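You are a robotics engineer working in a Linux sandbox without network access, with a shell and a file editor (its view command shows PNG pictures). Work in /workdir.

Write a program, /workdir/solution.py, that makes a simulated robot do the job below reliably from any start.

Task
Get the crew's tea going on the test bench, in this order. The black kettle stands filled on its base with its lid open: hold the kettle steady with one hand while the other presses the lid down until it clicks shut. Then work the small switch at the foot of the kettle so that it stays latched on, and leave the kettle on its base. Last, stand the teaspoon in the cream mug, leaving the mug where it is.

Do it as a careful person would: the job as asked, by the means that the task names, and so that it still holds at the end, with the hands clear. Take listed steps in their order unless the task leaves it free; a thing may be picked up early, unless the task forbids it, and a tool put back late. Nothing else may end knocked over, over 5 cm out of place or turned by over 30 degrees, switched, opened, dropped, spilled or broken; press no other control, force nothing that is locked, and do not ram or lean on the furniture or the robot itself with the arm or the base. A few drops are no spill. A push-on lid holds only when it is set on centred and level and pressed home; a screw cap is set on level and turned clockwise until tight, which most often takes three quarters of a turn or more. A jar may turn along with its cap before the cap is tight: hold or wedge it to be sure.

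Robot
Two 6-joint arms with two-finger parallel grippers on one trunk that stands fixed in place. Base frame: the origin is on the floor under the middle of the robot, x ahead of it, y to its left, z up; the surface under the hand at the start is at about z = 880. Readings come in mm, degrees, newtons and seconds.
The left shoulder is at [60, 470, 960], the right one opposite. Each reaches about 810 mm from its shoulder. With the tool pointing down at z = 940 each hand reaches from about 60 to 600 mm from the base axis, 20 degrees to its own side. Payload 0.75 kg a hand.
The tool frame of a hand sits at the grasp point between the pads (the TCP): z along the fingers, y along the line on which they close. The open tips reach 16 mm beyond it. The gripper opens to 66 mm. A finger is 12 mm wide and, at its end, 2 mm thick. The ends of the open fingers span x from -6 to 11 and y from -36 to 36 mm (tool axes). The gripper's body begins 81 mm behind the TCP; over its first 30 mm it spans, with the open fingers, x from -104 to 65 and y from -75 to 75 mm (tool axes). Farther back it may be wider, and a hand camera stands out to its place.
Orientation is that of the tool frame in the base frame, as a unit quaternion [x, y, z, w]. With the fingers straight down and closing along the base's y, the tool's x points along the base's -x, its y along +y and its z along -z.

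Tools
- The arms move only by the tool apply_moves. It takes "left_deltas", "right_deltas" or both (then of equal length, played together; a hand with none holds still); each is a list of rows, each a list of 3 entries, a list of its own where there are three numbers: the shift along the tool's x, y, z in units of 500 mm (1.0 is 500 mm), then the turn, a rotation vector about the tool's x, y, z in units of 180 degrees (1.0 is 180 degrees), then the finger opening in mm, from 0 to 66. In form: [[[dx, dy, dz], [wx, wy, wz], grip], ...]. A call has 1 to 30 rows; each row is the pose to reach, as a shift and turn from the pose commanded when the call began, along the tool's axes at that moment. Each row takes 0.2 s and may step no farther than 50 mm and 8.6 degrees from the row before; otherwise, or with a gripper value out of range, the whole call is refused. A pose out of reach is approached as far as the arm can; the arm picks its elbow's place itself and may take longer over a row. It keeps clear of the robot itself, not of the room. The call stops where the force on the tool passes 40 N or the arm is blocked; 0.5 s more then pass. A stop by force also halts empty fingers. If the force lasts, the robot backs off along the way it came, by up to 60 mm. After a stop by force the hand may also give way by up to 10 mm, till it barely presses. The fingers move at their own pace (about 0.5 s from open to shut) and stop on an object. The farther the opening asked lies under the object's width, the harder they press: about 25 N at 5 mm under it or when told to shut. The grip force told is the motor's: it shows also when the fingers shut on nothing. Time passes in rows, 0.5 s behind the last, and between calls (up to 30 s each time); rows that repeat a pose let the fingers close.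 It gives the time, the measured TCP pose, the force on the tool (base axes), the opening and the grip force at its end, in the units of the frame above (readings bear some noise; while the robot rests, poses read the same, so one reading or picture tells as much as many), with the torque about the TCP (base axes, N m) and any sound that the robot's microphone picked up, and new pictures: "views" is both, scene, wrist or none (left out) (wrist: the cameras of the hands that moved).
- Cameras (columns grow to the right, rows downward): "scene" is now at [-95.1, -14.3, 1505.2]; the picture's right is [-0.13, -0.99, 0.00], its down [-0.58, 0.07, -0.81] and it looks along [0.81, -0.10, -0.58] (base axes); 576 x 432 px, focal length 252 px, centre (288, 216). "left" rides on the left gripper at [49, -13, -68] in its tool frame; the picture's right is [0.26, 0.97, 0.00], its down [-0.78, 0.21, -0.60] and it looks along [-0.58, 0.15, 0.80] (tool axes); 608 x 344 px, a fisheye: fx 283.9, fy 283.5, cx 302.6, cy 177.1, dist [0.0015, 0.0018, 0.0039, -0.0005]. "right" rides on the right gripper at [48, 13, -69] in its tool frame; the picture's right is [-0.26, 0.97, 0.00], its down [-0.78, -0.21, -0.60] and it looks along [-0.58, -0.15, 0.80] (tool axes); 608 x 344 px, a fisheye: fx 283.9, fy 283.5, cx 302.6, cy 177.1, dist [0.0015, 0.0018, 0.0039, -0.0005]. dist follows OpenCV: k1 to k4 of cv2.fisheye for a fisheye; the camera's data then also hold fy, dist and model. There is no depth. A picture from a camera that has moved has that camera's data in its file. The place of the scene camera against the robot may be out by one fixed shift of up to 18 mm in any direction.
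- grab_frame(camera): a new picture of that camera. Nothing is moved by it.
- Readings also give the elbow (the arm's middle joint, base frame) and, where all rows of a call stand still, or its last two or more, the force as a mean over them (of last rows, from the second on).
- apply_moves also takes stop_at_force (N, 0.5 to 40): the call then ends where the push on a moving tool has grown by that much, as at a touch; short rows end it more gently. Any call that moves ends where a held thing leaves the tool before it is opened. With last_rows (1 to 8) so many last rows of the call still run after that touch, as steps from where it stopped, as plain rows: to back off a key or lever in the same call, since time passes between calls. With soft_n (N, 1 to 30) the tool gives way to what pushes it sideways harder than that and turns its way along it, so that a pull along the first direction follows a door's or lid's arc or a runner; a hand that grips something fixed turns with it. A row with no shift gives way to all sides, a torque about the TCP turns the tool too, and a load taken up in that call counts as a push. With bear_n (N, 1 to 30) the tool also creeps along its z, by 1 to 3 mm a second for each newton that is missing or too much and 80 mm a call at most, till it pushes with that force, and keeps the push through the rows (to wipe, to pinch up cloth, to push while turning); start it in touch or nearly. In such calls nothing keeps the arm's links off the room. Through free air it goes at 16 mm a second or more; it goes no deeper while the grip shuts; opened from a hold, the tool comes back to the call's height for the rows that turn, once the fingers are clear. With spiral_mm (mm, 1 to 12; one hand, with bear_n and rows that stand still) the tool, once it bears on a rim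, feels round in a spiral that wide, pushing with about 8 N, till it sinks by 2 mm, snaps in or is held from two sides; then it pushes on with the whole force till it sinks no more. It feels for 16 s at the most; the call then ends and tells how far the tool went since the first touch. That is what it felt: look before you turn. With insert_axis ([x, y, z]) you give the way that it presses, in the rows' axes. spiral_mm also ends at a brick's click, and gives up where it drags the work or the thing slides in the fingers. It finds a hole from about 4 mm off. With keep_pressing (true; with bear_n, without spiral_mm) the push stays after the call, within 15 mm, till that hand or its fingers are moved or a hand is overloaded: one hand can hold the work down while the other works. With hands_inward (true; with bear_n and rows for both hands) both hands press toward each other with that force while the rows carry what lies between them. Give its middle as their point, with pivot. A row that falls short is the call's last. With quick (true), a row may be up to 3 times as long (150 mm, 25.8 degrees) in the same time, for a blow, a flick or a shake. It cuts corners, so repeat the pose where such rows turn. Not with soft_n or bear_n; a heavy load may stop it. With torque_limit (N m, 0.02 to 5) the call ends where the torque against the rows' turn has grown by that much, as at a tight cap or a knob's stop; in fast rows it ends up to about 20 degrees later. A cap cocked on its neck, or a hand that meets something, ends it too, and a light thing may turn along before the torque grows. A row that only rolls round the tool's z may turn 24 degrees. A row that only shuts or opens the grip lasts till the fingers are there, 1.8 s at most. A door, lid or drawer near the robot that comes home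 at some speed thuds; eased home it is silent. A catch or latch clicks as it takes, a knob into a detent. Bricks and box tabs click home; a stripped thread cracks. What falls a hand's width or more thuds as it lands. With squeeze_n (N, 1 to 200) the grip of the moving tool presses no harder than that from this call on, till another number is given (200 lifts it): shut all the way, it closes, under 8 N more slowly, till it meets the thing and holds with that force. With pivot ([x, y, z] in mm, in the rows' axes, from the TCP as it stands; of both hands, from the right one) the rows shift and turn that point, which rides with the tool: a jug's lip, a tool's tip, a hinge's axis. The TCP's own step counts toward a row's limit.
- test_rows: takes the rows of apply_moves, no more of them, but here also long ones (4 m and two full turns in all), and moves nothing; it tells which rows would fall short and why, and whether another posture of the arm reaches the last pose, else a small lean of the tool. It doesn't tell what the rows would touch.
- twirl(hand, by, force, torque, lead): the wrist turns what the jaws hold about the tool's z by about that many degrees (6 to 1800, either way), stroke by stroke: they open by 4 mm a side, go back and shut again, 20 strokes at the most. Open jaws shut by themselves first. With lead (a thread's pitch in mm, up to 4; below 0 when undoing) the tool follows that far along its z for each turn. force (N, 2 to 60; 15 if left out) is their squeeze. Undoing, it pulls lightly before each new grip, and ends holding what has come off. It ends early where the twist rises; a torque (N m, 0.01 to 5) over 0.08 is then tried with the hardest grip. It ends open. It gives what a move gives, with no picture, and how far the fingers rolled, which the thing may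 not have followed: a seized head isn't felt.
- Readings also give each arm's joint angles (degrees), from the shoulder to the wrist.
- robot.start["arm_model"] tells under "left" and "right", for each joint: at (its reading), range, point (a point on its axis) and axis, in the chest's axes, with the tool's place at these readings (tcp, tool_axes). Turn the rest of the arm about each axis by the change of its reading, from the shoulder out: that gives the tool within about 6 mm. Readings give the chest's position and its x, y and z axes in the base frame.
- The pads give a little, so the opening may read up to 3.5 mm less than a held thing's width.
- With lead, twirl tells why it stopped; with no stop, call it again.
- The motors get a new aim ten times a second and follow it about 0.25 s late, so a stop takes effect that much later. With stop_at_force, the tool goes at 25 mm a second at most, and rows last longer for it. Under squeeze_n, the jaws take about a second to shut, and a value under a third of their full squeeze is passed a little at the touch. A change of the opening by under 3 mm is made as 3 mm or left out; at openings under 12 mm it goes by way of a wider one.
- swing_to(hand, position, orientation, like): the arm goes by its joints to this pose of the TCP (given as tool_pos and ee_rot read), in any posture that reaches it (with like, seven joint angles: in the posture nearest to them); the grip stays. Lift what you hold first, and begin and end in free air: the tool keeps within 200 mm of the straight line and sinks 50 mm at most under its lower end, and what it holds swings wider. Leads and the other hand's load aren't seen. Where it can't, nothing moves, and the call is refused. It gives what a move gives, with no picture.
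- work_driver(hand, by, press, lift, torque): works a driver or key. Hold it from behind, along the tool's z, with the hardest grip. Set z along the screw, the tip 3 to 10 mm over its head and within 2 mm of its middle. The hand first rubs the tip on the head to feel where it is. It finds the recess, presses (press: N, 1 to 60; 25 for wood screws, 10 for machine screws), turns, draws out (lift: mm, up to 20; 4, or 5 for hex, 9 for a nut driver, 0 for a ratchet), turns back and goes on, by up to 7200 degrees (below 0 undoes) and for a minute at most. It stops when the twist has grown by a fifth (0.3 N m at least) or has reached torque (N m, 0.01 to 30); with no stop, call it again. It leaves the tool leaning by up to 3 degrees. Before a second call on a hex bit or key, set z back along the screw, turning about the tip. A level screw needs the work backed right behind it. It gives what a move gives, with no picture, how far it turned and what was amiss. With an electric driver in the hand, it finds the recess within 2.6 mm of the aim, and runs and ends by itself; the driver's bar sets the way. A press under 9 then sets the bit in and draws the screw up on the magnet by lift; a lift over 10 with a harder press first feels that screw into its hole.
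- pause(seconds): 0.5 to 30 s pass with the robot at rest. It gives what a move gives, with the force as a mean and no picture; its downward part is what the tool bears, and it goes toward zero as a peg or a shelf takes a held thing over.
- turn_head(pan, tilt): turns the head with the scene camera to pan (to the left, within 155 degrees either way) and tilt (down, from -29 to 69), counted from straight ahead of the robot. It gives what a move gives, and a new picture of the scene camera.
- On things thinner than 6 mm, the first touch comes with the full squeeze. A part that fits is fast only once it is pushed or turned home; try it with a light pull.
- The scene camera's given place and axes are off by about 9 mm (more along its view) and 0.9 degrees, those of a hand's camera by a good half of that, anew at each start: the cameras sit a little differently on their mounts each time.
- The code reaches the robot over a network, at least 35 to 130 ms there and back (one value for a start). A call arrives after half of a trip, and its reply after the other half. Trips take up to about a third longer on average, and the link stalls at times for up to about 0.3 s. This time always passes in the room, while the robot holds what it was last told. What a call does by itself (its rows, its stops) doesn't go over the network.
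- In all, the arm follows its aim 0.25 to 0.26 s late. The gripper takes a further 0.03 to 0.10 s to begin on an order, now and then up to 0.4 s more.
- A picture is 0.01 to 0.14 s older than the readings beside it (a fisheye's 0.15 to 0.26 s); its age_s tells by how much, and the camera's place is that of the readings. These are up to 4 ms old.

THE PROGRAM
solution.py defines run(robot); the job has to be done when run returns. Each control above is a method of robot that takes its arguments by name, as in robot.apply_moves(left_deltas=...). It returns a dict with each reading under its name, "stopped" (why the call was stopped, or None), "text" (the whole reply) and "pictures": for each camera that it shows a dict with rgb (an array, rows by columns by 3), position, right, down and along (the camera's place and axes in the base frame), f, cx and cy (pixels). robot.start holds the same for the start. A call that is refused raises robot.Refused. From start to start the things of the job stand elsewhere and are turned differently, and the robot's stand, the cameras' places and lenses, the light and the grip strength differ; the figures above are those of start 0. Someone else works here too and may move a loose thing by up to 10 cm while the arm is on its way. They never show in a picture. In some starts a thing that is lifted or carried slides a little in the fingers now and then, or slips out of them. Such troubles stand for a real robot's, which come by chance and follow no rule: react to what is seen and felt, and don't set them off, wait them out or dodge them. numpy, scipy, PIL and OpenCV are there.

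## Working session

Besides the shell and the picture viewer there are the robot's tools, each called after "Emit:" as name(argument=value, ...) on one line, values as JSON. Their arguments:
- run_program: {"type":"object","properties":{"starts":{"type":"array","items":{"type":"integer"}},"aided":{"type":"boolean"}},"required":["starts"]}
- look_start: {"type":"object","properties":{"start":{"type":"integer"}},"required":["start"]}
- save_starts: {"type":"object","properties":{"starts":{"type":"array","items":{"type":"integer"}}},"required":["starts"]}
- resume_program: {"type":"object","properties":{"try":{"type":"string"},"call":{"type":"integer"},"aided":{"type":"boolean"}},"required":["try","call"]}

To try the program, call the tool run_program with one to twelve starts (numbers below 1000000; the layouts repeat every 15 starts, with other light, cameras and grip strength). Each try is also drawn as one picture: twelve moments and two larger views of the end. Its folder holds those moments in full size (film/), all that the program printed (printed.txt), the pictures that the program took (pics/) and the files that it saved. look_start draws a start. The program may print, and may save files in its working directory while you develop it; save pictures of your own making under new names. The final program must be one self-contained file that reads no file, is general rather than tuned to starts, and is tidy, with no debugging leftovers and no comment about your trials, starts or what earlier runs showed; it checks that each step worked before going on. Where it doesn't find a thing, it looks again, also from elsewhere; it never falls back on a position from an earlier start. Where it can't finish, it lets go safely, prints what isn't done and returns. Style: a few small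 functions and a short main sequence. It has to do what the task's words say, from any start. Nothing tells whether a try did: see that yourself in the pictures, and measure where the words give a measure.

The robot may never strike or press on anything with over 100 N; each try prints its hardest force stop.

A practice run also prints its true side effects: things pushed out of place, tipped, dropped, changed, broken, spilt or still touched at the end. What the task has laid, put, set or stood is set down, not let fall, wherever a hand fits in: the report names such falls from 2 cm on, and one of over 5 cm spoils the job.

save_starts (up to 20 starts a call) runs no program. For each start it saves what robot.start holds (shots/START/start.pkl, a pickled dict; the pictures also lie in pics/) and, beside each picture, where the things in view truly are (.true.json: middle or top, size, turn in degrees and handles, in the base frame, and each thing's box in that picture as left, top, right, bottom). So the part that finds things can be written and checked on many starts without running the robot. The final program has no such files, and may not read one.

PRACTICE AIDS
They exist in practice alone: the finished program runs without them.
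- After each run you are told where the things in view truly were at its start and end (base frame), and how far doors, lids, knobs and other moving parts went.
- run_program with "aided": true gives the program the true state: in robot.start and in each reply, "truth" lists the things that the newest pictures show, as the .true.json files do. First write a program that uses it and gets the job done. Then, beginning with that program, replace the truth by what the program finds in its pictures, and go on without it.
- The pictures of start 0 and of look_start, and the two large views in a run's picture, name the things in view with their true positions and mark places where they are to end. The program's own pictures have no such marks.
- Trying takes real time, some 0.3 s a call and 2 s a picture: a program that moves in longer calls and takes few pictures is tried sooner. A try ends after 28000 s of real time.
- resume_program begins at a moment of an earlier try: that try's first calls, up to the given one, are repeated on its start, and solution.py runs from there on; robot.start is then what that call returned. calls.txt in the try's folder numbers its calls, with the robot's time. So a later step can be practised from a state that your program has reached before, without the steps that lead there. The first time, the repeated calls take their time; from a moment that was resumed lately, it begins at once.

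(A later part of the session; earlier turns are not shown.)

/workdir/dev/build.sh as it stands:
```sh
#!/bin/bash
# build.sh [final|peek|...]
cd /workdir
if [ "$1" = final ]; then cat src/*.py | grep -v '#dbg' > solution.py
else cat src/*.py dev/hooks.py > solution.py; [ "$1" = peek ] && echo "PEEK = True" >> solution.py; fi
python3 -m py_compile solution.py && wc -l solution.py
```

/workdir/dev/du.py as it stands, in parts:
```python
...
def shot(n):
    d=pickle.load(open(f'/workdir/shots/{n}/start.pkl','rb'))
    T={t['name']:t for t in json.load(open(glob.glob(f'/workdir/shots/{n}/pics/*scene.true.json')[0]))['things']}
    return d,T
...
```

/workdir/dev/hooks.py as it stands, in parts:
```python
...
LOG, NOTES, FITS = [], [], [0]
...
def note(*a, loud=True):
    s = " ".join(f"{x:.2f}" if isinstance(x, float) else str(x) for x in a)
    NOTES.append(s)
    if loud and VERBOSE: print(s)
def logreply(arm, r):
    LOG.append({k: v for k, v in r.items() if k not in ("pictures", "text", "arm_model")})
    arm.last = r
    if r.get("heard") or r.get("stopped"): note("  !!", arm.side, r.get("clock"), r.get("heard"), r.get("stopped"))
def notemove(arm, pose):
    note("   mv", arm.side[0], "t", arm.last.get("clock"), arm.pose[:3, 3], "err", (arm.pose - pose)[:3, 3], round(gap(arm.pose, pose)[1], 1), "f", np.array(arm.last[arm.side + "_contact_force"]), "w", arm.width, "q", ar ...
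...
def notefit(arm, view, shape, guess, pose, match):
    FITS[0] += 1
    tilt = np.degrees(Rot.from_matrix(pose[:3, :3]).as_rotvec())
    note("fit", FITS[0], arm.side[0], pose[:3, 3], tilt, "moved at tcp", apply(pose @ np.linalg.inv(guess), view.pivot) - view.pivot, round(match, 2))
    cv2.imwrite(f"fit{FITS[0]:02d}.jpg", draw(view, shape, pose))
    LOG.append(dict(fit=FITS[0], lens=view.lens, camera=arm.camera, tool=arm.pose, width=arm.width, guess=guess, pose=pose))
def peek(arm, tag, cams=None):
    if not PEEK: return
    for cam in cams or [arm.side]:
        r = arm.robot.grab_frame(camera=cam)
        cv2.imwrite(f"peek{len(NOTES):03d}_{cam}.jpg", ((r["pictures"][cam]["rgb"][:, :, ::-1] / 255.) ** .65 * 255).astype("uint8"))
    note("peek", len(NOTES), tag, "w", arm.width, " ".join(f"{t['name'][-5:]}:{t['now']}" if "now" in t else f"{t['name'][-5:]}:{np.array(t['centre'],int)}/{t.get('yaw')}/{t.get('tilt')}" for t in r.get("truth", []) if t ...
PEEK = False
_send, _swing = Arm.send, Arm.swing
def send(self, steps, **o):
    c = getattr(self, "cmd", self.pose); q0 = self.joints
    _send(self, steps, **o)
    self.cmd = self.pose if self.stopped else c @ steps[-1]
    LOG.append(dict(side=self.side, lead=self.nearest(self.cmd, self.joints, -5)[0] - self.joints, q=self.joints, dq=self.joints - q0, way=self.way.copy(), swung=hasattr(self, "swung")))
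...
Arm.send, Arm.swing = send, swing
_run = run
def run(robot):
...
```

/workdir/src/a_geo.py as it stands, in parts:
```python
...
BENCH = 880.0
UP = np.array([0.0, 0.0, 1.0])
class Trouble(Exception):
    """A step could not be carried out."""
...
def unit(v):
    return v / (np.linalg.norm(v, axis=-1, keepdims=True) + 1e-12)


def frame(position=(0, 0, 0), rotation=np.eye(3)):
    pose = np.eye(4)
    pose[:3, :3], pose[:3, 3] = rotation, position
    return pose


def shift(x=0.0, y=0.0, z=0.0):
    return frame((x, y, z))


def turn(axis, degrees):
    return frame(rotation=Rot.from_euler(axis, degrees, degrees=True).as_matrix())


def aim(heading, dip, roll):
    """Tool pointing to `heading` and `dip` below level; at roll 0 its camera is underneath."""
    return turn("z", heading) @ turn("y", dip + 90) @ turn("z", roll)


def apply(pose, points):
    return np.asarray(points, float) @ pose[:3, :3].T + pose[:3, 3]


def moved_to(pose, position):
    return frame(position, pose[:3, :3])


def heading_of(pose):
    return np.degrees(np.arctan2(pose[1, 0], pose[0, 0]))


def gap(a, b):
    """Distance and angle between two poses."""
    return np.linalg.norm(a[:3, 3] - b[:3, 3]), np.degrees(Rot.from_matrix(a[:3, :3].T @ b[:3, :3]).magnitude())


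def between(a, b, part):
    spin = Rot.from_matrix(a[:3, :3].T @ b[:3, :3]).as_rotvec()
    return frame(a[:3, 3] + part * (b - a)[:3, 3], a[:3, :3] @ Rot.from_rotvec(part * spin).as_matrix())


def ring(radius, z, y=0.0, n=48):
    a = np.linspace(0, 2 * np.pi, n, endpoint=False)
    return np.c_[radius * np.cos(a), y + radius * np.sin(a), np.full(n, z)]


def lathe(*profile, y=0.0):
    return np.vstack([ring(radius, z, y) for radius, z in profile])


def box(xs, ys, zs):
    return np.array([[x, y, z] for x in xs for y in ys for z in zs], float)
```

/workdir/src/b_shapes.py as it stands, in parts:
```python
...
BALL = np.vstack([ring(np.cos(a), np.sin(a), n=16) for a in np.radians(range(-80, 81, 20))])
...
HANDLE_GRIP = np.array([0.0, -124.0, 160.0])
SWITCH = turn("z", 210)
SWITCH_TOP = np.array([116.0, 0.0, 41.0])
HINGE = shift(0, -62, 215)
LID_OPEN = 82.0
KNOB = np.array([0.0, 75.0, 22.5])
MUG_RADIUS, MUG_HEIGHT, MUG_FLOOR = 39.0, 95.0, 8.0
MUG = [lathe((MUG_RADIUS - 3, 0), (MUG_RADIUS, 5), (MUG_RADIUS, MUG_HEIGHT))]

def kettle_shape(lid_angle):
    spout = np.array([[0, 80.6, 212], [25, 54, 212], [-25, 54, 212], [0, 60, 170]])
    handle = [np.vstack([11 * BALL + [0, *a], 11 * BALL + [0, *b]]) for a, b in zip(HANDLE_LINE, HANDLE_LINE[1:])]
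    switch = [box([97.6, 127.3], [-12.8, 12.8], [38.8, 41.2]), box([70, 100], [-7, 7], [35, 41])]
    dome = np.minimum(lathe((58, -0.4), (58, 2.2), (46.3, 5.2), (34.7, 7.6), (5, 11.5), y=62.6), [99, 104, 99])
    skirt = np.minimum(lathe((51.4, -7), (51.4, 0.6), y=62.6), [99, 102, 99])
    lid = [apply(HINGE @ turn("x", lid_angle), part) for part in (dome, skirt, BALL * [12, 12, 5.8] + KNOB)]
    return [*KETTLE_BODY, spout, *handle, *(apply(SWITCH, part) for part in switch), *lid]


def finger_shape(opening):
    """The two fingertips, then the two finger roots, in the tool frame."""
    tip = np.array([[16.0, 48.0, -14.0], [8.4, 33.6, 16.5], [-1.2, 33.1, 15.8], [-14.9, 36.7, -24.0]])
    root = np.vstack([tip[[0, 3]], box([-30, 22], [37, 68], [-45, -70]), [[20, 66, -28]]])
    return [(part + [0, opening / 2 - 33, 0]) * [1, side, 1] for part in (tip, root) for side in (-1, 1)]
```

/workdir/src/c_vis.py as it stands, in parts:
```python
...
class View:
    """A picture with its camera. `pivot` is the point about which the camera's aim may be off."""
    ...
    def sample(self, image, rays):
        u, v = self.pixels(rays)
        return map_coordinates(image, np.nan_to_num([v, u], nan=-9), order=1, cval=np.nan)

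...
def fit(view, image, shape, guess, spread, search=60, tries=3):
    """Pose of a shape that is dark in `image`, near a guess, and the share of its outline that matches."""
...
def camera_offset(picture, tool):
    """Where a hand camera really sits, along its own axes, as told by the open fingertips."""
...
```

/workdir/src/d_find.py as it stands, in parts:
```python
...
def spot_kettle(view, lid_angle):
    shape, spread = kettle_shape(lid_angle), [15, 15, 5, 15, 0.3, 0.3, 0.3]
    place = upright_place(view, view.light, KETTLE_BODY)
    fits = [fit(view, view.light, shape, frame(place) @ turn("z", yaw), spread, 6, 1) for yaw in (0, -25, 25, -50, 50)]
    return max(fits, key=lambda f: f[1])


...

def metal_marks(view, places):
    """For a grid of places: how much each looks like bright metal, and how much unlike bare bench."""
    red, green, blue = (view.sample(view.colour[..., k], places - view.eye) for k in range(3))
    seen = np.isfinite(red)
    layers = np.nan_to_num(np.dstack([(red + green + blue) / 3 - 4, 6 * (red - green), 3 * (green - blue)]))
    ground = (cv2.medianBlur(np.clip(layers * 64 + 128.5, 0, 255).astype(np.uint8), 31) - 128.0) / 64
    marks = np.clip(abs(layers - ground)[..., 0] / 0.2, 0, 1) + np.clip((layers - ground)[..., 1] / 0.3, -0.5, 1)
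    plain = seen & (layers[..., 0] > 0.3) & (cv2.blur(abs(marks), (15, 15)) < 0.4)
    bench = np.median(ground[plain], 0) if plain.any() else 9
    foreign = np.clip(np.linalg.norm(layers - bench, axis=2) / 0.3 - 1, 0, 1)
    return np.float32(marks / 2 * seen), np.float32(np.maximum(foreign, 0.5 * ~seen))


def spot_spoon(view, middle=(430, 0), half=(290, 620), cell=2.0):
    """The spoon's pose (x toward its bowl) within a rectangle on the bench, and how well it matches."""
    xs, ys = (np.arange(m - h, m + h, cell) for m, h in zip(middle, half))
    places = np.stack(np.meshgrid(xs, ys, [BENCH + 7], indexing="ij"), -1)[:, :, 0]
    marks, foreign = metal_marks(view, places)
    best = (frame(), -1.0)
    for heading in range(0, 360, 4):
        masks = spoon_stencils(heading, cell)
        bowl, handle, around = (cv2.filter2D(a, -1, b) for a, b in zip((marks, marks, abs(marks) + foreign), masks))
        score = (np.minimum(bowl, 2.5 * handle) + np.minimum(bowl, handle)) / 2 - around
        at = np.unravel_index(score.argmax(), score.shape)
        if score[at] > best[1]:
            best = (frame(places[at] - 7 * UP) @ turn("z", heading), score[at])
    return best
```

View /tmp/m.png

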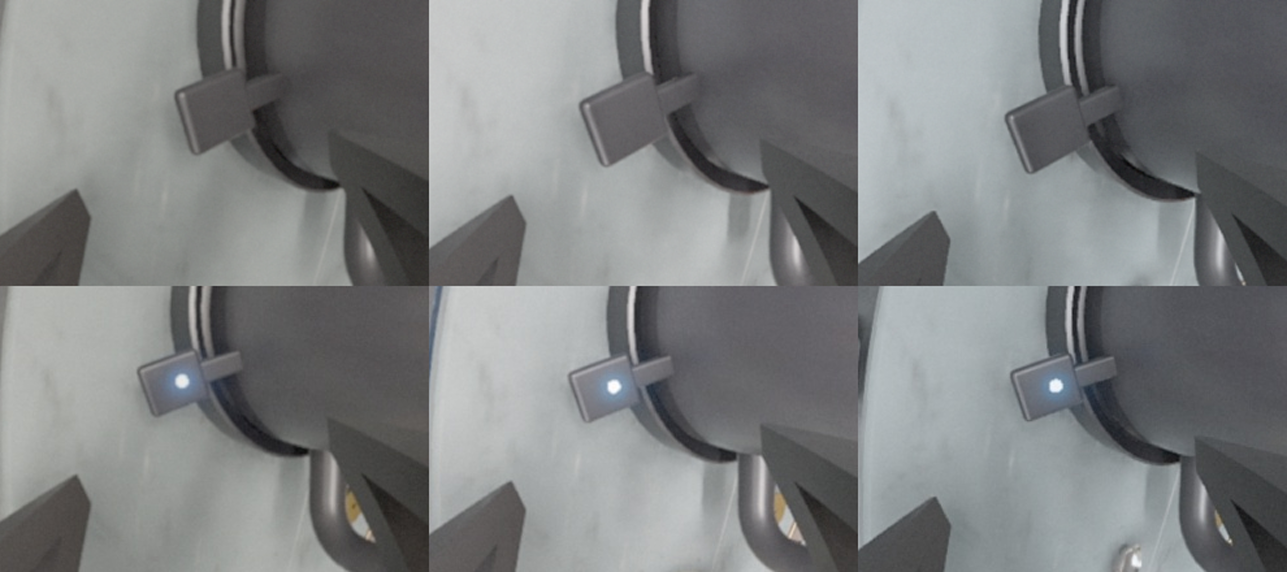

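```bash
cd /workdir; cp -r src /tmp/src_old; python3 - <<'E'
s=open('src/a_geo.py').read()
a=s.index("def moved_to"); b=s.index("def heading_of")
s=s[:a]+s[b:]
s=s.replace('''def gap(a, b):''','''def levelled(pose, point=(0, 0, 0)):
    """The pose set upright about one of its own points."""
    return frame(apply(pose, point)) @ turn("z", heading_of(pose)) @ frame(-np.array(point))


def gap(a, b):''')
open('src/a_geo.py','w').write(s)

s=open('src/b_shapes.py').read()
s=s.replace('''

def kettle_shape''','''
# The spoon's frame is on the bench under its middle, with the bowl toward +x.
SPOON_KNOTS = [BALL * [4, half_width, 1.1] + [x, 0, z] for x, z, half_width in
               ((-66, 1.2, 4.3), (-50, 1.5, 4.2), (-15, 7.3, 3.7), (14, 10.6, 2.8), (26, 6, 2.8))]
SPOON_BOWL, SPOON_TIP = np.array([46.5, 0.0, 6.0]), np.array([70.0, 0.0, 6.0])
SPOON = [lathe((1, 0), (0.75, -4), (0.3, -6)) * [23.5, 14.7, 1] + SPOON_BOWL,
         *(np.vstack(pair) for pair in zip(SPOON_KNOTS, SPOON_KNOTS[1:]))]


def kettle_shape''',1)
open('src/b_shapes.py','w').write(s)

s=open('src/d_find.py').read()
a=s.index("def metal_marks"); b=s.index("def spot_spoon")
s=s[:a]+'''def against_ground(colour, size):
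    """Brightness, redness and yellowness of a picture, and their medians over patches of some size."""
    red, green, blue = np.moveaxis(colour, -1, 0)
    layers = np.nan_to_num(np.dstack([(red + green + blue) / 3 - 4, 6 * (red - green), 3 * (green - blue)]))
    return layers, (cv2.medianBlur(np.clip(layers * 64 + 128.5, 0, 255).astype(np.uint8), size) - 128.0) / 64


def not_metal(view):
    """An image in which bright metal on the bench is dark."""
    layers, ground = against_ground(cv2.GaussianBlur(view.colour, (0, 0), 0.7), 61)
    marks = abs(layers - ground)[..., 0] / 0.3 + np.maximum(layers - ground, 0)[..., 1] / 0.4
    return -0.5 * cv2.GaussianBlur(cv2.morphologyEx(np.minimum(marks, 1), cv2.MORPH_CLOSE, np.ones((3, 3))), (0, 0), 0.7)


def metal_marks(view, places):
    """For a grid of places: how much each looks like bright metal, and how much unlike bare bench."""
    colour = np.dstack([view.sample(view.colour[..., k], places - view.eye) for k in range(3)])
    seen = np.isfinite(colour[..., 0])
    layers, ground = against_ground(colour, 31)
    marks = np.clip(abs(layers - ground)[..., 0] / 0.2, 0, 1) + np.clip((layers - ground)[..., 1] / 0.3, -0.5, 1)
    plain = seen & (layers[..., 0] > 0.3) & (cv2.blur(abs(marks), (15, 15)) < 0.4)
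    bench = np.median(ground[plain], 0) if plain.any() else 9
    foreign = np.clip(np.linalg.norm(layers - bench, axis=2) / 0.3 - 1, 0, 1)
    return np.float32(marks / 2 * seen), np.float32(np.maximum(foreign, 0.5 * ~seen))


'''+s[b:]
s+='''def head_view(robot, pan=-8, tilt=46):
    return View(robot.turn_head(pan=pan, tilt=tilt)["pictures"]["scene"])


def survey(robot, name, spot, enough):
    """Find a thing with the head camera, turning the head until it shows."""
    for way in ((), (-30, 52), (20, 52), (-8, 64), (-45, 40), (40, 40)):
        pose, match = spot(head_view(robot, *way))
        note("survey", name, pose[:3, 3], round(heading_of(pose)), round(float(match), 2))  #dbg
        if match >= enough:
            return shift(*pose[:2, 3], BENCH) @ turn("z", heading_of(pose))
    raise Trouble(f"the {name} was not found")


def find_kettle(robot, lid_angle):
    return survey(robot, "kettle", lambda view: spot_kettle(view, lid_angle), 0.7)


'''
open('src/d_find.py','w').write(s)
E
cat > src/e_arm.py <<'E'
# ---------------------------------------------------------------- the arms

JOINTS = [0, 1, 3, 4, 5, 6]  # the readings that belong to real joints
FRICTION = np.array([0.1, 0.8, 0.45, 0.15, 0.2, 0.15])  # degrees by which each joint trails its command
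SAG = np.array([0.0, -0.9, -0.15, 0.0, 0.0, 0.0])  # degrees that make up for the arm's weight
RISE = np.array([0.0, -10.0, -4.0, 0.0, 14.0, 0.0])  # degrees that lift the hand
OPEN = 66.0


def arched(begin, end):
    """A path in joint angles that rises on its way."""
    height = min(1.0, abs(end - begin).max() / 40)
    return list(np.linspace(begin, end, 12) + height * np.outer(np.sin(np.linspace(0, np.pi, 12)), RISE))[1:]


class Arm:
    """One arm with its gripper and camera."""

    def __init__(self, robot, side):
        self.robot, self.side = robot, side
        model = robot.start["arm_model"][side]
        chest = frame(robot.start["chest position"], np.transpose(robot.start["chest axes"]))
        self.zero, self.limits = (np.array(model[key])[JOINTS] for key in ("at", "range"))
        self.points = apply(chest, model["point"])[JOINTS]
        self.axes = unit(np.array(model["axis"]) @ chest[:3, :3].T)[JOINTS]
        self.tool = chest @ frame(model["tcp"], Rot.from_matrix(np.transpose(model["tool_axes"])).as_matrix())
        self.way, self.opening, self.clicks = np.zeros(6), OPEN, 0
        self.load = None  # the pose of a carried thing in the tool frame
        self.read(robot.start)
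        self.home = self.joints
        self.camera, share = camera_offset(robot.start["pictures"][side], self.pose)
        note(side, "camera", self.camera, share)  #dbg

    def read(self, reply):
        side = self.side
        self.pose = frame(reply[side + "_tool_pos"], Rot.from_quat(reply[side + "_ee_rot"]).as_matrix())
        self.joints = self.nearest(self.pose, np.array(reply[side + "_joint angles"])[JOINTS], 0)[0]
        self.width, self.stopped = reply[side + "_grip_width"], reply.get("stopped")
        self.clicks += "click" in str(reply.get("heard"))
        if self.width < 1.5:
            self.load = None
        logreply(self, reply)  #dbg

    def chain(self, joints):
        """Tool pose, and a point and an axis for each joint."""
        spins = Rot.from_rotvec(self.axes * np.radians(joints - self.zero)[:, None]).as_matrix()
        link, points, axes = frame(), [], []
        for point, axis, spin in zip(self.points, self.axes, spins):
            points.append(apply(link, point))
            axes.append(link[:3, :3] @ axis)
            link = link @ frame(point - spin @ point, spin)
        return link @ self.tool, np.array(points), np.array(axes)

    def nearest(self, pose, joints, margin):
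        """Joint angles near the given ones that come closest to a pose, and what they miss it by."""
        for _ in range(40):
            now, points, axes = self.chain(joints)
            miss = np.r_[(pose - now)[:3, 3], 200 * Rot.from_matrix(pose[:3, :3] @ now[:3, :3].T).as_rotvec()]
            if np.linalg.norm(miss) < 0.1:
                break
            rates = np.c_[np.cross(axes, now[:3, 3] - points), 200 * axes]
            step = np.degrees(np.linalg.solve(rates @ rates.T + 100 * np.eye(6), rates @ miss))
            joints = np.clip(joints + step / max(1, abs(step).max() / 25), *(self.limits + [margin, -margin]).T)
        return joints, np.linalg.norm(miss)

    def solve(self, poses, joints, margin=2.5):
        """Joint angles for one pose after the other, as far as they are within reach."""
        path = []
        for pose in poses:
            joints, miss = self.nearest(pose, joints, margin)
            if miss > 1.5:
                break
            path.append(joints)
        return path

    def follow(self, path, pace=35.0):
        """Run through joint positions at `pace` mm a row, leading each joint by its friction."""
        aims = [self.joints + SAG + FRICTION * self.way]
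        for last, joints in zip([self.joints, *path], path):
            self.way = np.clip(self.way + (joints - last) / 0.1, -1, 1)
            begin, end = aims[-1], joints + SAG + FRICTION * self.way
            probes = [self.chain(angles)[0] for angles in np.linspace(begin, end, 5)]
            distance, angle = 4 * np.max([gap(a, b) for a, b in zip(probes, probes[1:])], 0)
            count = int(max(distance / pace, angle / 6, abs(end - begin).max() / 9)) + 1
            aims += list(np.linspace(begin, end, count + 1)[1:])
        poses = [self.chain(joints)[0] for joints in aims + aims[-1:]]
        for i in range(0, len(poses) - 1, 30):
            self.send([np.linalg.inv(poses[i]) @ pose for pose in poses[i + 1:i + 31]])

    def send(self, steps, **options):
        rows = [[(step[:3, 3] / 500).round(6).tolist(),
                 (Rot.from_matrix(step[:3, :3]).as_rotvec() / np.pi).round(6).tolist(), self.opening] for step in steps]
        self.read(self.robot.apply_moves(**{self.side + "_deltas": rows}, **options))
        if self.stopped:
            self.way = np.zeros(6)
            raise Trouble(f"the {self.side} hand was stopped: {self.stopped}")

    def move(self, *poses, pace=35.0, fully=True):
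        """Move in straight lines; if not `fully`, only as far as the arm reaches."""
        line = []
        for begin, end in zip([self.pose, *poses], poses):
            distance, angle = gap(begin, end)
            count = int(max(distance / (0.7 * pace), angle / 4)) + 1
            line += [between(begin, end, (i + 1) / count) for i in range(count)]
        path = self.solve(line, self.joints, margin=1)
        if fully and len(path) < len(line):
            raise Trouble(f"the {self.side} hand cannot reach a pose it needs")
        self.follow(path, pace)
        notemove(self, poses[-1])  #dbg

    def reach(self, pose, pace=35.0, within=2.0):
        """Move to a pose through free air, and correct what the soft joints leave over."""
        for _ in range(4):
            self.move(pose, pace=pace)
            if gap(self.pose, pose)[0] < within:
                break

    def press(self, poses, done):
        """Go down through poses till `done`, given how far the hand is held up, says so."""
        for pose in poses:
            self.move(pose, pace=5)
            if done((self.pose - pose)[2, 3]):
                return pose
        return None

    def grip(self, opening, squeeze=200):
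        self.opening = opening
        self.send([frame()], squeeze_n=squeeze)
        return self.width

    def look(self):
        reply = self.robot.grab_frame(camera=self.side)
        self.read(reply)
        fingers = [apply(self.pose, part) for part in finger_shape(self.width)]
        return View(reply["pictures"][self.side], self.camera, self.pose[:3, 3], fingers)

    def withdraw(self):
        """Let go of all but a carried thing, back away, rise and go home."""
        if abs(self.joints - self.home).max() < 5:
            return
        if self.load is None:
            self.grip(OPEN)
            self.move(self.pose @ shift(z=-100), pace=20, fully=False)
        self.move(shift(z=max(0, BENCH + 270 - self.pose[2, 3])) @ self.pose, fully=False)
        self.follow(arched(self.joints, self.home))


E
cat > src/f_kettle.py <<'E'
# ---------------------------------------------------------------- the kettle

FIRST_LOOK = [20, 20, 15, 3, 3, 3, 3]  # how far off a guess may be: shift, heading, tilt of the hand
NEXT_LOOK = [6, 6, 6, 1.5, 1.5, 1.5, 1.5]


def measure_kettle(arm, guess, station, lid_angle, spread):
    """Go to a station given in the kettle's frame, and measure the kettle from there."""
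    arm.reach(guess @ station, within=8)
    view = arm.look()
    kettle, match = fit(view, view.light, kettle_shape(lid_angle), guess, spread, search=3 * spread[0])
    notefit(arm, view, kettle_shape(lid_angle), guess, kettle, match)  #dbg
    if match < 0.5:
        raise Trouble(f"the {arm.side} hand's camera does not show the kettle where it should be")
    return kettle


def hold_kettle(arm, kettle):
    grip = frame(HANDLE_GRIP) @ aim(90, 40, 180)
    arm.move(shift(30, 120, 40) @ frame(arm.pose[:3, 3]) @ aim(40, 60, 100))
    kettle = measure_kettle(arm, kettle, grip @ shift(z=-150), LID_OPEN, FIRST_LOOK)
    kettle = measure_kettle(arm, kettle, grip @ shift(z=-55), LID_OPEN, NEXT_LOOK)
    arm.reach(kettle @ grip, pace=12)
    if not 15 < arm.grip(0) < 32:
        raise Trouble("the kettle's handle is not between the fingers")


def on_knob(lid_angle, slant):
    """The tool's pose on the lid's knob, in the kettle's frame.

    `slant` is its angle to the open lid. The less that is, the farther out the fingers keep to clear the lid.
    """
    swivel, dip = np.interp(lid_angle, [30, LID_OPEN], [0, 12]), np.interp(lid_angle, [0, 45], [28, slant])
    return HINGE @ turn("x", lid_angle) @ frame(KNOB + (3 - slant / 5) * UP) @ aim(swivel, dip, 0) @ shift(-3.5, 0, -8)


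def take_knob(arm, kettle):
    """Grip the open lid's knob lightly. Gives the kettle as this hand finds it, and the slant of the grip."""
    station = shift(-130, 25) @ on_knob(LID_OPEN, 0)
    arm.follow([arm.nearest(kettle @ shift(-30, 45, 40) @ station, arm.home + [80, 20, 0, -80, -20, 0], 3)[0]])
    kettle = measure_kettle(arm, kettle, station, LID_OPEN, FIRST_LOOK)
    slant = next((slant for slant in (10, 8, 6, 4, 2, 0) if arm.solve([kettle @ shift(6, -4) @ on_knob(LID_OPEN, slant)], arm.joints)), -2)
    note("slant", slant)  #dbg
    kettle = measure_kettle(arm, kettle, shift(-45) @ on_knob(LID_OPEN, slant), LID_OPEN, NEXT_LOOK)
    arm.grip(50)
    arm.reach(kettle @ on_knob(LID_OPEN, slant), pace=10, within=3)
    peek(arm, 'at knob')  #dbg
    arm.grip(0, squeeze=6)
    peek(arm, "gripped")  #dbg
    return kettle, slant


def shut_lid(robot, left, right):
    """The right hand holds the handle while the left one leads the lid down and presses it home."""
    if left.clicks + right.clicks:
        return
    kettle = find_kettle(robot, LID_OPEN)
    hold_kettle(right, kettle)
    kettle, slant = take_knob(left, kettle)
    left.move(*(kettle @ on_knob(angle, slant) for angle in range(76, 21, -6)), pace=12)
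    left.press([kettle @ on_knob(angle, slant) for angle in range(16, -25, -4)], lambda lag: lag > (2 if left.clicks else 15))
    peek(left, "pressed")  #dbg
    left.grip(50)
    left.move(shift(z=40) @ left.pose, fully=False)
    if not left.clicks:
        raise Trouble("the lid did not click")


def lamp_lit(view, kettle):
    """Whether there is a bright spot on the switch."""
    blue = view.colour[..., 2]
    spots = cv2.morphologyEx(blue, cv2.MORPH_OPEN, np.ones((4, 4))) - cv2.morphologyEx(blue, cv2.MORPH_OPEN, np.ones((21, 21)))
    around = SWITCH_TOP + box(range(-20, 7), range(-12, 13), [-4])
    note("lamp", float(np.nanmax(view.sample(spots, apply(kettle @ SWITCH, around) - view.eye))))  #dbg
    return (view.sample(spots, apply(kettle @ SWITCH, around) - view.eye) > 0.6).any()


def switch_on(robot, arm):
    """Press the switch down with the shut fingers till it clicks, and see that its lamp stays lit."""
    kettle = find_kettle(robot, 0)
    on_switch = SWITCH @ frame(SWITCH_TOP) @ aim(180, 55, 90) @ shift(-3.5, 0, -16)
    near = shift(z=8) @ on_switch @ shift(z=-45)
    arm.move(kettle @ shift(-130, -200, 240) @ aim(60, 50, 130))
    kettle = measure_kettle(arm, kettle, on_switch @ shift(z=-130), 0, FIRST_LOOK)
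    kettle = measure_kettle(arm, kettle, near, 0, NEXT_LOOK)
    if not lamp_lit(arm.look(), kettle):
        arm.grip(0)
        arm.reach(shift(z=22) @ kettle @ on_switch, pace=12, within=8)
        before = arm.clicks
        arm.press([shift(z=z) @ kettle @ on_switch for z in range(8, -25, -4)], lambda lag: arm.clicks > before or lag > 10)
        arm.move(shift(z=22) @ kettle @ on_switch, kettle @ near)
        arm.grip(OPEN)
    peek(arm, "after switch")  #dbg
    if not lamp_lit(arm.look(), kettle):
        raise Trouble("the switch's lamp is not lit")
    arm.move(kettle @ shift(-130, -200, 240) @ aim(60, 50, 100))


E
cat > src/g_spoon.py <<'E'
# ---------------------------------------------------------------- the spoon

PINCH_AT = np.array([-40.0, 0.0, 0.0])  # where the fingertips meet the bench, in the spoon's frame
LIFT = 140.0
OVER_MUG = shift(z=MUG_HEIGHT + 25)
HAND = np.vstack([box([-5, 10], [-16, 16], [16]), box([-25, 22], [-48, 0, 48], [-40]),
                  box([-104, -60, -20, 20, 65], [-75, -25, 25, 75], [-81, -115]), ring(50, -160, n=8), ring(50, -215, n=8)])


def clearance(points, kettle, mug):
    """Least distance of points from the kettle and from the mug, whichever way its handle stands."""
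    posts = [(kettle, 90, 30), (kettle, 75, 245), (kettle @ shift(y=-100), 38, 210), (kettle @ SWITCH @ shift(112), 20, 45),
             (mug, MUG_RADIUS, MUG_HEIGHT), (mug, 72, 80)]
    return min(np.maximum(np.linalg.norm(points[:, :2] - foot[:2, 3], axis=1) - radius, points[:, 2] - BENCH - height).min()
               for foot, radius, height in posts)


def crowding(arm, path, points, kettle, mug):
    """A cost that grows as the forearm, or points that ride with the tool, come near the kettle or the mug."""
    cost = 0
    for joints in path:
        pose, hinges, _ = arm.chain(joints)
        forearm = np.linspace(hinges[2], apply(pose, [0, 0, -200]), 6) - 60 * UP
        cost += max(0, 35 - clearance(np.vstack([apply(pose, points), forearm]), kettle, mug)) ** 2 / 6
    return cost


def pinch(lean, skew):
    """The tool's pose at the spoon's handle, in the spoon's frame, with the fingertips on the bench."""
    return frame(PINCH_AT) @ aim(skew, 90 - lean, 0) @ shift(-8.5, 0, -16)


def standing(heading, load):
    """The tool's pose, in the mug's frame, that stands the spoon on the mug's floor."""
    spoon = turn("z", heading + 180) @ shift(8, 0, MUG_FLOOR) @ turn("y", 78) @ frame(-SPOON_TIP)
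    return spoon @ np.linalg.inv(load)


def plan_pinch(arm, spoon, kettle, mug):
    """The best way to take the spoon, and the joint angles above it."""
    plans = []
    for lean in (10, 20, 0, 30):
        for skew, roll in ((0, 100), (0, -100), (14, 100), (-14, -100), (14, -100), (-14, 100)):
            pose = spoon @ pinch(lean, skew)
            poses = [pose @ shift(z=-150), pose @ shift(z=-60), pose, shift(z=LIFT) @ pose]
            path = arm.solve(poses, arm.home + [45, 30, 0, 0, -30, roll], margin=8)
            if len(path) == len(poses) and min(joints[4] for joints in path) > 12:
                plans.append((crowding(arm, path, HAND, kettle, mug) + abs(lean - 10) + 5 * abs(skew), pinch(lean, skew), path[0]))
                note("", lean, skew, roll, round(plans[-1][0]), loud=False)  #dbg
    if not plans:
        raise Trouble("the spoon lies out of reach")
    return min(plans, key=lambda plan: plan[0])[1:]


def plan_standing(arm, kettle, mug):
    """The best heading for standing the spoon in the mug, and the joint angles from which to see the mug."""
    plans, points = [], np.vstack([HAND, apply(arm.load, SPOON_TIP)])
    for heading in range(-30, 151, 15):
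        pose = mug @ standing(heading, arm.load)
        poses = [mug @ turn("z", heading) @ shift(-55, 0, 235) @ aim(0, 55, 180), OVER_MUG @ pose, pose]
        for roll in (130, -130):
            path = arm.solve(poses, arm.home + [30, 30, 0, 0.4 * roll, -50, roll], margin=8)
            if len(path) == len(poses) and min(joints[4] for joints in path) > 20:
                cost = crowding(arm, path, HAND[10:], kettle, mug)
                cost += crowding(arm, arched(arm.joints, path[0]), points, kettle, mug)
                plans.append((cost + abs(path[0] - arm.joints).sum() / 10 + abs(heading - 75) / 3, heading, path[0]))
    if not plans:
        raise Trouble("the mug stands out of reach")
    note("standing plans", sorted((round(p[0]), p[1]) for p in plans)[:4])  #dbg
    return min(plans, key=lambda plan: plan[0])[1:]


def measure_spoon(arm, guess):
    """The lying spoon's pose by the hand's camera; its length in the picture tells how far away it is."""
    view = arm.look()
    rough, match = spot_spoon(view, guess[:2, 3], (150, 150))
    if match < 0.35:
        raise Trouble("the hand's camera does not show the spoon where it should be")
    image, sight = not_metal(view), unit(apply(rough, SPOON_BOWL) - view.eye)
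    fits = [fit(view, image, SPOON, frame(depth * sight) @ rough, [10, 10, 10, 4, 3, 3, 3], 24, 1) for depth in (0, -12, 12, -24, 24)]
    notefit(arm, view, SPOON, guess, *max(fits, key=lambda f: f[1]))  #dbg
    note("  rough", float(match), apply(rough, PINCH_AT), apply(max(fits, key=lambda f: f[1])[0], PINCH_AT))  #dbg
    return levelled(max(fits, key=lambda f: f[1])[0], PINCH_AT)


def measure_mug(arm, guess):
    view = arm.look()
    mug, match = fit(view, view.not_cream, MUG, guess, [20, 20, 15, 0.01, 3, 3, 3])
    notefit(arm, view, MUG, guess, mug, match)  #dbg
    if match < 0.6:
        raise Trouble("the hand's camera does not show the mug where it should be")
    return mug


def touch_bench(arm, pose):
    """Lower the fingertips onto the bench, which is about at `pose`, and take the weight off them."""
    pressed = arm.press([shift(z=z) @ pose for z in range(0, -50, -8)], lambda lag: lag > 5)
    if pressed is None:
        raise Trouble("the bench was not felt")
    arm.send([np.linalg.inv(pressed) @ arm.pose] * 2)
    notemove(arm, pose)  #dbg


def take_spoon(robot, arm, kettle, mug):
    spoon = survey(robot, "spoon", spot_spoon, 0.5)
    for _ in range(3):
        grasp, above = plan_pinch(arm, spoon, kettle, mug)
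        arm.follow(arched(arm.joints, above))
        planned, spoon = spoon, measure_spoon(arm, spoon)
        if gap(planned, spoon)[0] < 45 and gap(planned, spoon)[1] < 15:
            break
    arm.reach(spoon @ grasp @ shift(z=-55), within=8)
    spoon = measure_spoon(arm, spoon)
    arm.grip(28)
    arm.reach(shift(z=20) @ spoon @ grasp, within=8)
    touch_bench(arm, spoon @ grasp)
    peek(arm, "touched")  #dbg
    if not 3 < arm.grip(0) < 15:
        raise Trouble("the spoon is not between the fingers")
    arm.load, arm.taken_from = np.linalg.inv(grasp), arm.pose
    peek(arm, "pinched")  #dbg
    arm.move(shift(z=30) @ arm.pose, pace=10)
    peek(arm, "raised")  #dbg
    arm.move(shift(z=LIFT - 30) @ arm.pose)
    peek(arm, "lifted")  #dbg


def check_load(arm):
    if arm.load is None:
        raise Trouble("the spoon has slipped from the fingers")


def stand_spoon(robot, arm):
    kettle, mug = find_kettle(robot, 0), survey(robot, "mug", spot_mug, 0.75)
    if arm.load is None:
        take_spoon(robot, arm, kettle, mug)
    check_load(arm)
    heading, joints = plan_standing(arm, kettle, mug)
    arm.follow(arched(arm.joints, joints))
    mug = measure_mug(arm, mug)
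    peek(arm, "sighted")  #dbg
    check_load(arm)
    pose = mug @ standing(heading, arm.load)
    arm.reach(OVER_MUG @ pose, within=4)
    peek(arm, "over mug")  #dbg
    arm.move(shift(z=5) @ pose, pace=12)
    peek(arm, "in mug")  #dbg
    arm.grip(30)
    arm.load = None
    peek(arm, "released")  #dbg
    arm.move(shift(z=40) @ arm.pose @ shift(z=-70), pace=15)
    arm.grip(OPEN)
    peek(arm, "end")  #dbg


E
cat > src/z_main.py <<'E'
# ---------------------------------------------------------------- the job

def attempt(robot, arms, step):
    """Run a step, afresh if it goes wrong, and leave the arms at home. Tells whether it worked."""
    for _ in range(5):
        try:
            step()
            return True
        except (Trouble, robot.Refused) as trouble:
            print(trouble)
            note("TROUBLE", trouble)  #dbg
        finally:
            for arm in arms:
                arm.withdraw()
    return False


def run(robot):
    left, right = Arm(robot, "left"), Arm(robot, "right")
    steps = {"shutting the lid": lambda: shut_lid(robot, left, right),
             "switching the kettle on": lambda: switch_on(robot, right),
             "standing the spoon in the mug": lambda: stand_spoon(robot, right)}
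    for name in list(steps):
        if not attempt(robot, (left, right), steps[name]):
            print("Not done:", ", ".join(steps))
            return
        del steps[name]
E
python3 - <<'E'
s=open('/workdir/dev/hooks.py').read()
s=s.replace("_send, _swing = Arm.send, Arm.swing","_send = Arm.send")
a=s.index("def send(self"); b=s.index("_run = run")
s=s[:a]+s[b:]
s=s.replace('''    note("peek", len(NOTES), tag''','''    LOG.append(dict(peek=tag, lens=r["pictures"][cam], camera=arm.camera, tool=arm.pose, width=arm.width, load=arm.load, truth=r.get("truth")))
    note("peek", len(NOTES), tag''')
open('/workdir/dev/hooks.py','w').write(s)
E
dev/build.sh peek; cd dev; python3 - <<'E'
from du import *
bad=0
for n in range(0,55,4):
    d,T=shot(n); v=View(d['pictures']['scene']); print(n, round(spot_kettle(v,82)[1],2), round(spot_kettle(v,0)[1],2), round(float(spot_spoon(v)[1]),2),end=' | ')
E
```

```text
831 solution.py
0 0.97 0.98 0.68 | 4 0.94 0.97 0.74 | 8 0.95 0.96 0.61 | 12 0.95 0.97 0.7 | 16 0.95 0.97 0.7 | 20 0.92 0.96 0.82 | 24 0.96 0.95 0.82 | 28 0.94 0.97 0.74 | 32 0.91 0.95 0.81 | 36 0.92 0.96 0.8 | 40 0.93 0.98 0.84 | 44 0.93 0.95 0.56 | 48 0.93 0.99 0.73 | 52 0.95 0.89 0.68 | 
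```

Emit:
run_program(starts=[3,1,7,8], aided=true)

```text
start 3: the program ran to its end; ended at 20 s after 8 calls; force stops 0; side effects: none; picture: runs/013_start3/film.png
truly, at the start (base frame, mm): kettle middle [520.0, 19.0, 994.0], turned -90.0 degrees; kettle lid middle [521.0, -3.0, 1152.0], turned to 81.7 degrees (shut 0.0, open 82.0); kettle switch middle [423.0, -5.0, 918.0], turned to 0.0 degrees (shut 0.0, open 14.0); teaspoon middle [386.0, -207.0, 887.0], turned -64.0 degrees; mug middle [547.0, -329.0, 927.0], turned -82.0 degrees
truly, at the end (base frame, mm): kettle middle [520.0, 19.0, 994.0], turned -90.0 degrees; kettle lid middle [521.0, -3.0, 1152.0], turned to 81.7 degrees (shut 0.0, open 82.0); kettle switch middle [423.0, -5.0, 918.0], turned to 0.0 degrees (shut 0.0, open 14.0); teaspoon middle [386.0, -207.0, 887.0], turned -64.0 degrees; mug middle [547.0, -329.0, 927.0], turned -82.0 degrees
truly, parts that move: kettle lid turns from 0 (shut) to 82 (open) degrees: 81.7 at the start, 81.7 to 81.7 on the way, 81.7 at the end; kettle switch turns from 0 (shut) to 14 (open) degrees: 0 at the start, 0 to 0 on the way, 0 at the end; chain link turns from -50 (shut) to 50 (open) degrees: -0 at the start, -0 to -0 on the way, -0 at the end; gauge power switch turns from 0 (shut) to 90 (open) degrees: 0 at the start, 0 to 0 on the way, 0 at the end; chain link turns from -50 (shut) to 50 (open) degrees: -0 at the start, -0 to -0 on the way, -0 at the end; chain link turns from -50 (shut) to 50 (open) degrees: -0 at the start, -0 to -0 on the way, -0 at the end; chain link turns from -50 (shut) to 50 (open) degrees: 0 at the start, 0 to 0 on the way, 0 at the end; rivet press lever turns from 0 (shut) to 80 (open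) degrees: -0 at the start, -0 to -0 on the way, -0 at the end
solution.py", line 566, in shut_lid
    hold_kettle(right, kettle)
    ~~~~~~~~~~~^^^^^^^^^^^^^^^
  File "solution.py", line 529, in hold_kettle
    kettle = measure_kettle(arm, kettle, grip @ shift(z=-150), LID_OPEN, FIRST_LOOK)
  File "solution.py", line 518, in measure_kettle
    view = arm.look()
  File "solution.py", line 494, in look
    self.read(reply)
    ~~~~~~~~~^^^^^^^
  File "solution.py", line 397, in read
    self.pose = frame(reply[side + "_tool_pos"], Rot.from_quat(reply[side + "_ee_rot"]).as_matrix())
                      ~~~~~^^^^^^^^^^^^^^^^^^^^
KeyError: 'right_tool_pos'

start 1: the program ran to its end; ended at 20 s after 8 calls; force stops 0; side effects: none; picture: runs/013_start1/film.png
truly, at the start (base frame, mm): kettle middle [420.0, 69.0, 994.0], turned -90.0 degrees; kettle lid middle [421.0, 47.0, 1152.0], turned to 81.7 degrees (shut 0.0, open 82.0); kettle switch middle [323.0, 45.0, 918.0], turned to 0.0 degrees (shut 0.0, open 14.0); teaspoon middle [293.0, -183.0, 887.0], turned 59.0 degrees; mug middle [441.0, -138.0, 927.0], turned -68.0 degrees; heat gun middle [599.0, 414.0, 908.0], turned -90.0 degrees; chain link middle [614.0, -431.0, 890.0], turned to 0.0 degrees (shut -50.0, open 50.0); lid middle [660.0, -630.0, 1023.0], turned -90.0 degrees; chain link middle [617.0, -415.0, 890.0], turned to -0.0 degrees (shut -50.0, open 50.0); chain offcut middle [622.0, -392.0, 890.0], turned -101.0 degrees; piston middle [560.0, 700.0, 902.0], turned -90.0 degrees; chain link middle [626.0, -369.0, 890.0], turned to -0.0 degrees (shut -50.0, open 50.0); brake fluid bottle middle [660.0, -630.0, 954.0], turned -90.0 degrees; fairing fastener middle [590.0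, -264.0, 886.0], turned -62.0 degrees
truly, at the end (base frame, mm): kettle middle [420.0, 69.0, 994.0], turned -90.0 degrees; kettle lid middle [421.0, 47.0, 1152.0], turned to 81.7 degrees (shut 0.0, open 82.0); kettle switch middle [323.0, 45.0, 918.0], turned to 0.0 degrees (shut 0.0, open 14.0); teaspoon middle [293.0, -183.0, 887.0], turned 59.0 degrees; mug middle [441.0, -138.0, 927.0], turned -68.0 degrees; heat gun middle [599.0, 414.0, 908.0], turned -90.0 degrees; lid middle [660.0, -630.0, 1023.0], turned -90.0 degrees; chain link middle [614.0, -431.0, 890.0], turned to 0.0 degrees (shut -50.0, open 50.0); chain link middle [617.0, -415.0, 890.0], turned to -0.0 degrees (shut -50.0, open 50.0); chain offcut middle [622.0, -392.0, 890.0], turned -101.0 degrees; piston middle [560.0, 700.0, 902.0], turned -90.0 degrees; chain link middle [626.0, -369.0, 890.0], turned to -0.0 degrees (shut -50.0, open 50.0)
truly, parts that move: kettle lid turns from 0 (shut) to 82 (open) degrees: 81.7 at the start, 81.7 to 81.7 on the way, 81.7 at the end; kettle switch turns from 0 (shut) to 14 (open) degrees: 0 at the start, 0 to 0 on the way, 0 at the end; chain link turns from -50 (shut) to 50 (open) degrees: 0 at the start, 0 to 0 on the way, 0 at the end; chain link turns from -50 (shut) to 50 (open) degrees: -0 at the start, -0 to -0 on the way, -0 at the end; chain link turns from -50 (shut) to 50 (open) degrees: -0 at the start, -0 to -0 on the way, -0 at the end; chain link turns from -50 (shut) to 50 (open) degrees: -0 at the start, -0 to -0 on the way, -0 at the end; heat gun trigger slides from 0 (shut) to 4 (open) mm: -0 at the start, -0 to -0 on the way, -0 at the end
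solution.py", line 566, in shut_lid
    hold_kettle(right, kettle)
    ~~~~~~~~~~~^^^^^^^^^^^^^^^
  File "solution.py", line 529, in hold_kettle
    kettle = measure_kettle(arm, kettle, grip @ shift(z=-150), LID_OPEN, FIRST_LOOK)
  File "solution.py", line 518, in measure_kettle
    view = arm.look()
  File "solution.py", line 494, in look
    self.read(reply)
    ~~~~~~~~~^^^^^^^
  File "solution.py", line 397, in read
    self.pose = frame(reply[side + "_tool_pos"], Rot.from_quat(reply[side + "_ee_rot"]).as_matrix())
                      ~~~~~^^^^^^^^^^^^^^^^^^^^
KeyError: 'right_tool_pos'

start 7: the program ran to its end; ended at 21 s after 8 calls; force stops 0; side effects: none; picture: runs/013_start7/film.png
truly, at the start (base frame, mm): kettle middle [370.0, 119.0, 994.0], turned -90.0 degrees; kettle lid middle [371.0, 97.0, 1152.0], turned to 81.7 degrees (shut 0.0, open 82.0); kettle switch middle [273.0, 95.0, 918.0], turned to 0.0 degrees (shut 0.0, open 14.0); teaspoon middle [362.0, -87.0, 887.0], turned -160.0 degrees; mug middle [394.0, -253.0, 927.0], turned -168.0 degrees; heat gun trigger middle [528.0, 494.0, 907.0], slid to -0.0 (shut 0.0, open 4.0); heat gun middle [549.0, 464.0, 908.0], turned -90.0 degrees; lid middle [610.0, -580.0, 1023.0], turned -90.0 degrees; chain link middle [564.0, -381.0, 890.0], turned to 0.0 degrees (shut -50.0, open 50.0); brake fluid bottle middle [610.0, -580.0, 954.0], turned -90.0 degrees; chain link middle [567.0, -365.0, 890.0], turned to -0.0 degrees (shut -50.0, open 50.0); tool battery pack middle [580.0, 340.0, 911.0], turned -86.0 degrees; workshop rag middle [500.0, -690.0, 883.0], its own corners [[420.0, -629.0, 881.0], [420.0, -635.0, 883.0], [423.0, -635.0, 884.0], [427.0, -630.0, 886.0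]], 27% lying open; chain offcut middle [572.0, -342.0, 890.0], turned -101.0 degrees; chain link middle [576.0, -319.0, 890.0], turned to -0.0 degrees (shut -50.0, open 50.0); kettle base middle [370.0, 150.0, 891.0], turned -90.0 degrees
truly, at the end (base frame, mm): kettle middle [370.0, 119.0, 994.0], turned -90.0 degrees; kettle lid middle [371.0, 97.0, 1152.0], turned to 81.7 degrees (shut 0.0, open 82.0); kettle switch middle [273.0, 95.0, 918.0], turned to 0.0 degrees (shut 0.0, open 14.0); teaspoon middle [362.0, -87.0, 887.0], turned -160.0 degrees; mug middle [394.0, -253.0, 927.0], turned -168.0 degrees; heat gun trigger middle [528.0, 494.0, 907.0], slid to -0.0 (shut 0.0, open 4.0); heat gun middle [549.0, 464.0, 908.0], turned -90.0 degrees; lid middle [610.0, -580.0, 1023.0], turned -90.0 degrees; chain link middle [564.0, -381.0, 890.0], turned to 0.0 degrees (shut -50.0, open 50.0); brake fluid bottle middle [610.0, -580.0, 954.0], turned -90.0 degrees; chain link middle [567.0, -365.0, 890.0], turned to -0.0 degrees (shut -50.0, open 50.0); tool battery pack middle [580.0, 340.0, 911.0], turned -86.0 degrees; workshop rag middle [500.0, -690.0, 883.0], its own corners [[420.0, -629.0, 881.0], [420.0, -635.0, 883.0], [423.0, -635.0, 884.0], [427.0, -630.0, 886.0]], 27% lying open; chain offcut middle [572.0, -342.0, 890.0], turned -101.0 degrees; chain link middle [576.0, -319.0, 890.0], turned to -0.0 degrees (shut -50.0, open 50.0); kettle base middle [370.0, 150.0, 891.0], turned -90.0 degrees
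truly, parts that move: kettle lid turns from 0 (shut) to 82 (open) degrees: 81.7 at the start, 81.7 to 81.7 on the way, 81.7 at the end; kettle switch turns from 0 (shut) to 14 (open) degrees: 0 at the start, 0 to 0 on the way, 0 at the end; heat gun trigger slides from 0 (shut) to 4 (open) mm: -0 at the start, -0 to -0 on the way, -0 at the end; chain link turns from -50 (shut) to 50 (open) degrees: 0 at the start, 0 to 0 on the way, 0 at the end; chain link turns from -50 (shut) to 50 (open) degrees: -0 at the start, -0 to -0 on the way, -0 at the end; chain link turns from -50 (shut) to 50 (open) degrees: -0 at the start, -0 to -0 on the way, -0 at the end; chain link turns from -50 (shut) to 50 (open) degrees: 0 at the start, 0 to 0 on the way, 0 at the end; chain link turns from -50 (shut) to 50 (open) degrees: -0 at the start, -0 to -0 on the way, -0 at the end
solution.py", line 566, in shut_lid
    hold_kettle(right, kettle)
    ~~~~~~~~~~~^^^^^^^^^^^^^^^
  File "solution.py", line 529, in hold_kettle
    kettle = measure_kettle(arm, kettle, grip @ shift(z=-150), LID_OPEN, FIRST_LOOK)
  File "solution.py", line 518, in measure_kettle
    view = arm.look()
  File "solution.py", line 494, in look
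    self.read(reply)
    ~~~~~~~~~^^^^^^^
  File "solution.py", line 397, in read
    self.pose = frame(reply[side + "_tool_pos"], Rot.from_quat(reply[side + "_ee_rot"]).as_matrix())
                      ~~~~~^^^^^^^^^^^^^^^^^^^^
KeyError: 'right_tool_pos'

start 8: the program ran to its end; ended at 20 s after 8 calls; force stops 0; side effects: none; picture: runs/013_start8/film.png
truly, at the start (base frame, mm): kettle middle [420.0, 19.0, 994.0], turned -90.0 degrees; kettle lid middle [421.0, -3.0, 1152.0], turned to 81.7 degrees (shut 0.0, open 82.0); kettle switch middle [323.0, -5.0, 918.0], turned to 0.0 degrees (shut 0.0, open 14.0); teaspoon middle [317.0, -212.0, 887.0], turned -111.0 degrees; mug middle [469.0, -226.0, 927.0], turned -159.0 degrees; heat gun middle [599.0, 364.0, 908.0], turned -90.0 degrees; piston middle [560.0, 650.0, 902.0], turned -90.0 degrees; chain link middle [614.0, -481.0, 890.0], turned to 0.0 degrees (shut -50.0, open 50.0); chain link middle [617.0, -465.0, 890.0], turned to -0.0 degrees (shut -50.0, open 50.0); chain offcut middle [622.0, -442.0, 890.0], turned -101.0 degrees; chain link middle [626.0, -419.0, 890.0], turned to -0.0 degrees (shut -50.0, open 50.0); fairing fastener middle [590.0, -314.0, 886.0], turned -62.0 degrees; lid middle [660.0, -680.0, 1023.0], turned -90.0 degrees; sleeved sensor adaptor middle [645.0, 565.0, 886.0], turned -86.0 degrees
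truly, at the end (base frame, mm): kettle middle [420.0, 19.0, 994.0], turned -90.0 degrees; kettle lid middle [421.0, -3.0, 1152.0], turned to 81.7 degrees (shut 0.0, open 82.0); kettle switch middle [323.0, -5.0, 918.0], turned to 0.0 degrees (shut 0.0, open 14.0); teaspoon middle [317.0, -212.0, 887.0], turned -111.0 degrees; mug middle [469.0, -226.0, 927.0], turned -159.0 degrees; heat gun middle [599.0, 364.0, 908.0], turned -90.0 degrees; piston middle [560.0, 650.0, 902.0], turned -90.0 degrees; chain link middle [614.0, -481.0, 890.0], turned to 0.0 degrees (shut -50.0, open 50.0); chain link middle [617.0, -465.0, 890.0], turned to -0.0 degrees (shut -50.0, open 50.0); chain offcut middle [622.0, -442.0, 890.0], turned -101.0 degrees; chain link middle [626.0, -419.0, 890.0], turned to -0.0 degrees (shut -50.0, open 50.0); fairing fastener middle [590.0, -314.0, 886.0], turned -62.0 degrees; lid middle [660.0, -680.0, 1023.0], turned -90.0 degrees; sleeved sensor adaptor middle [645.0, 565.0, 886.0], turned -86.0 degrees
truly, parts that move: kettle lid turns from 0 (shut) to 82 (open) degrees: 81.7 at the start, 81.7 to 81.7 on the way, 81.7 at the end; kettle switch turns from 0 (shut) to 14 (open) degrees: 0 at the start, 0 to 0 on the way, 0 at the end; chain link turns from -50 (shut) to 50 (open) degrees: 0 at the start, 0 to 0 on the way, 0 at the end; chain link turns from -50 (shut) to 50 (open) degrees: -0 at the start, -0 to -0 on the way, -0 at the end; chain link turns from -50 (shut) to 50 (open) degrees: -0 at the start, -0 to -0 on the way, -0 at the end; chain link turns from -50 (shut) to 50 (open) degrees: -0 at the start, -0 to -0 on the way, -0 at the end; gauge power switch turns from 0 (shut) to 90 (open) degrees: 0 at the start, 0 to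 0 on the way, 0 at the end; heat gun trigger slides from 0 (shut) to 4 (open) mm: -0 at the start, -0 to -0 on the way, -0 at the end
solution.py", line 566, in shut_lid
    hold_kettle(right, kettle)
    ~~~~~~~~~~~^^^^^^^^^^^^^^^
  File "solution.py", line 529, in hold_kettle
    kettle = measure_kettle(arm, kettle, grip @ shift(z=-150), LID_OPEN, FIRST_LOOK)
  File "solution.py", line 518, in measure_kettle
    view = arm.look()
  File "solution.py", line 494, in look
    self.read(reply)
    ~~~~~~~~~^^^^^^^
  File "solution.py", line 397, in read
    self.pose = frame(reply[side + "_tool_pos"], Rot.from_quat(reply[side + "_ee_rot"]).as_matrix())
                      ~~~~~^^^^^^^^^^^^^^^^^^^^
KeyError: 'right_tool_pos'
```

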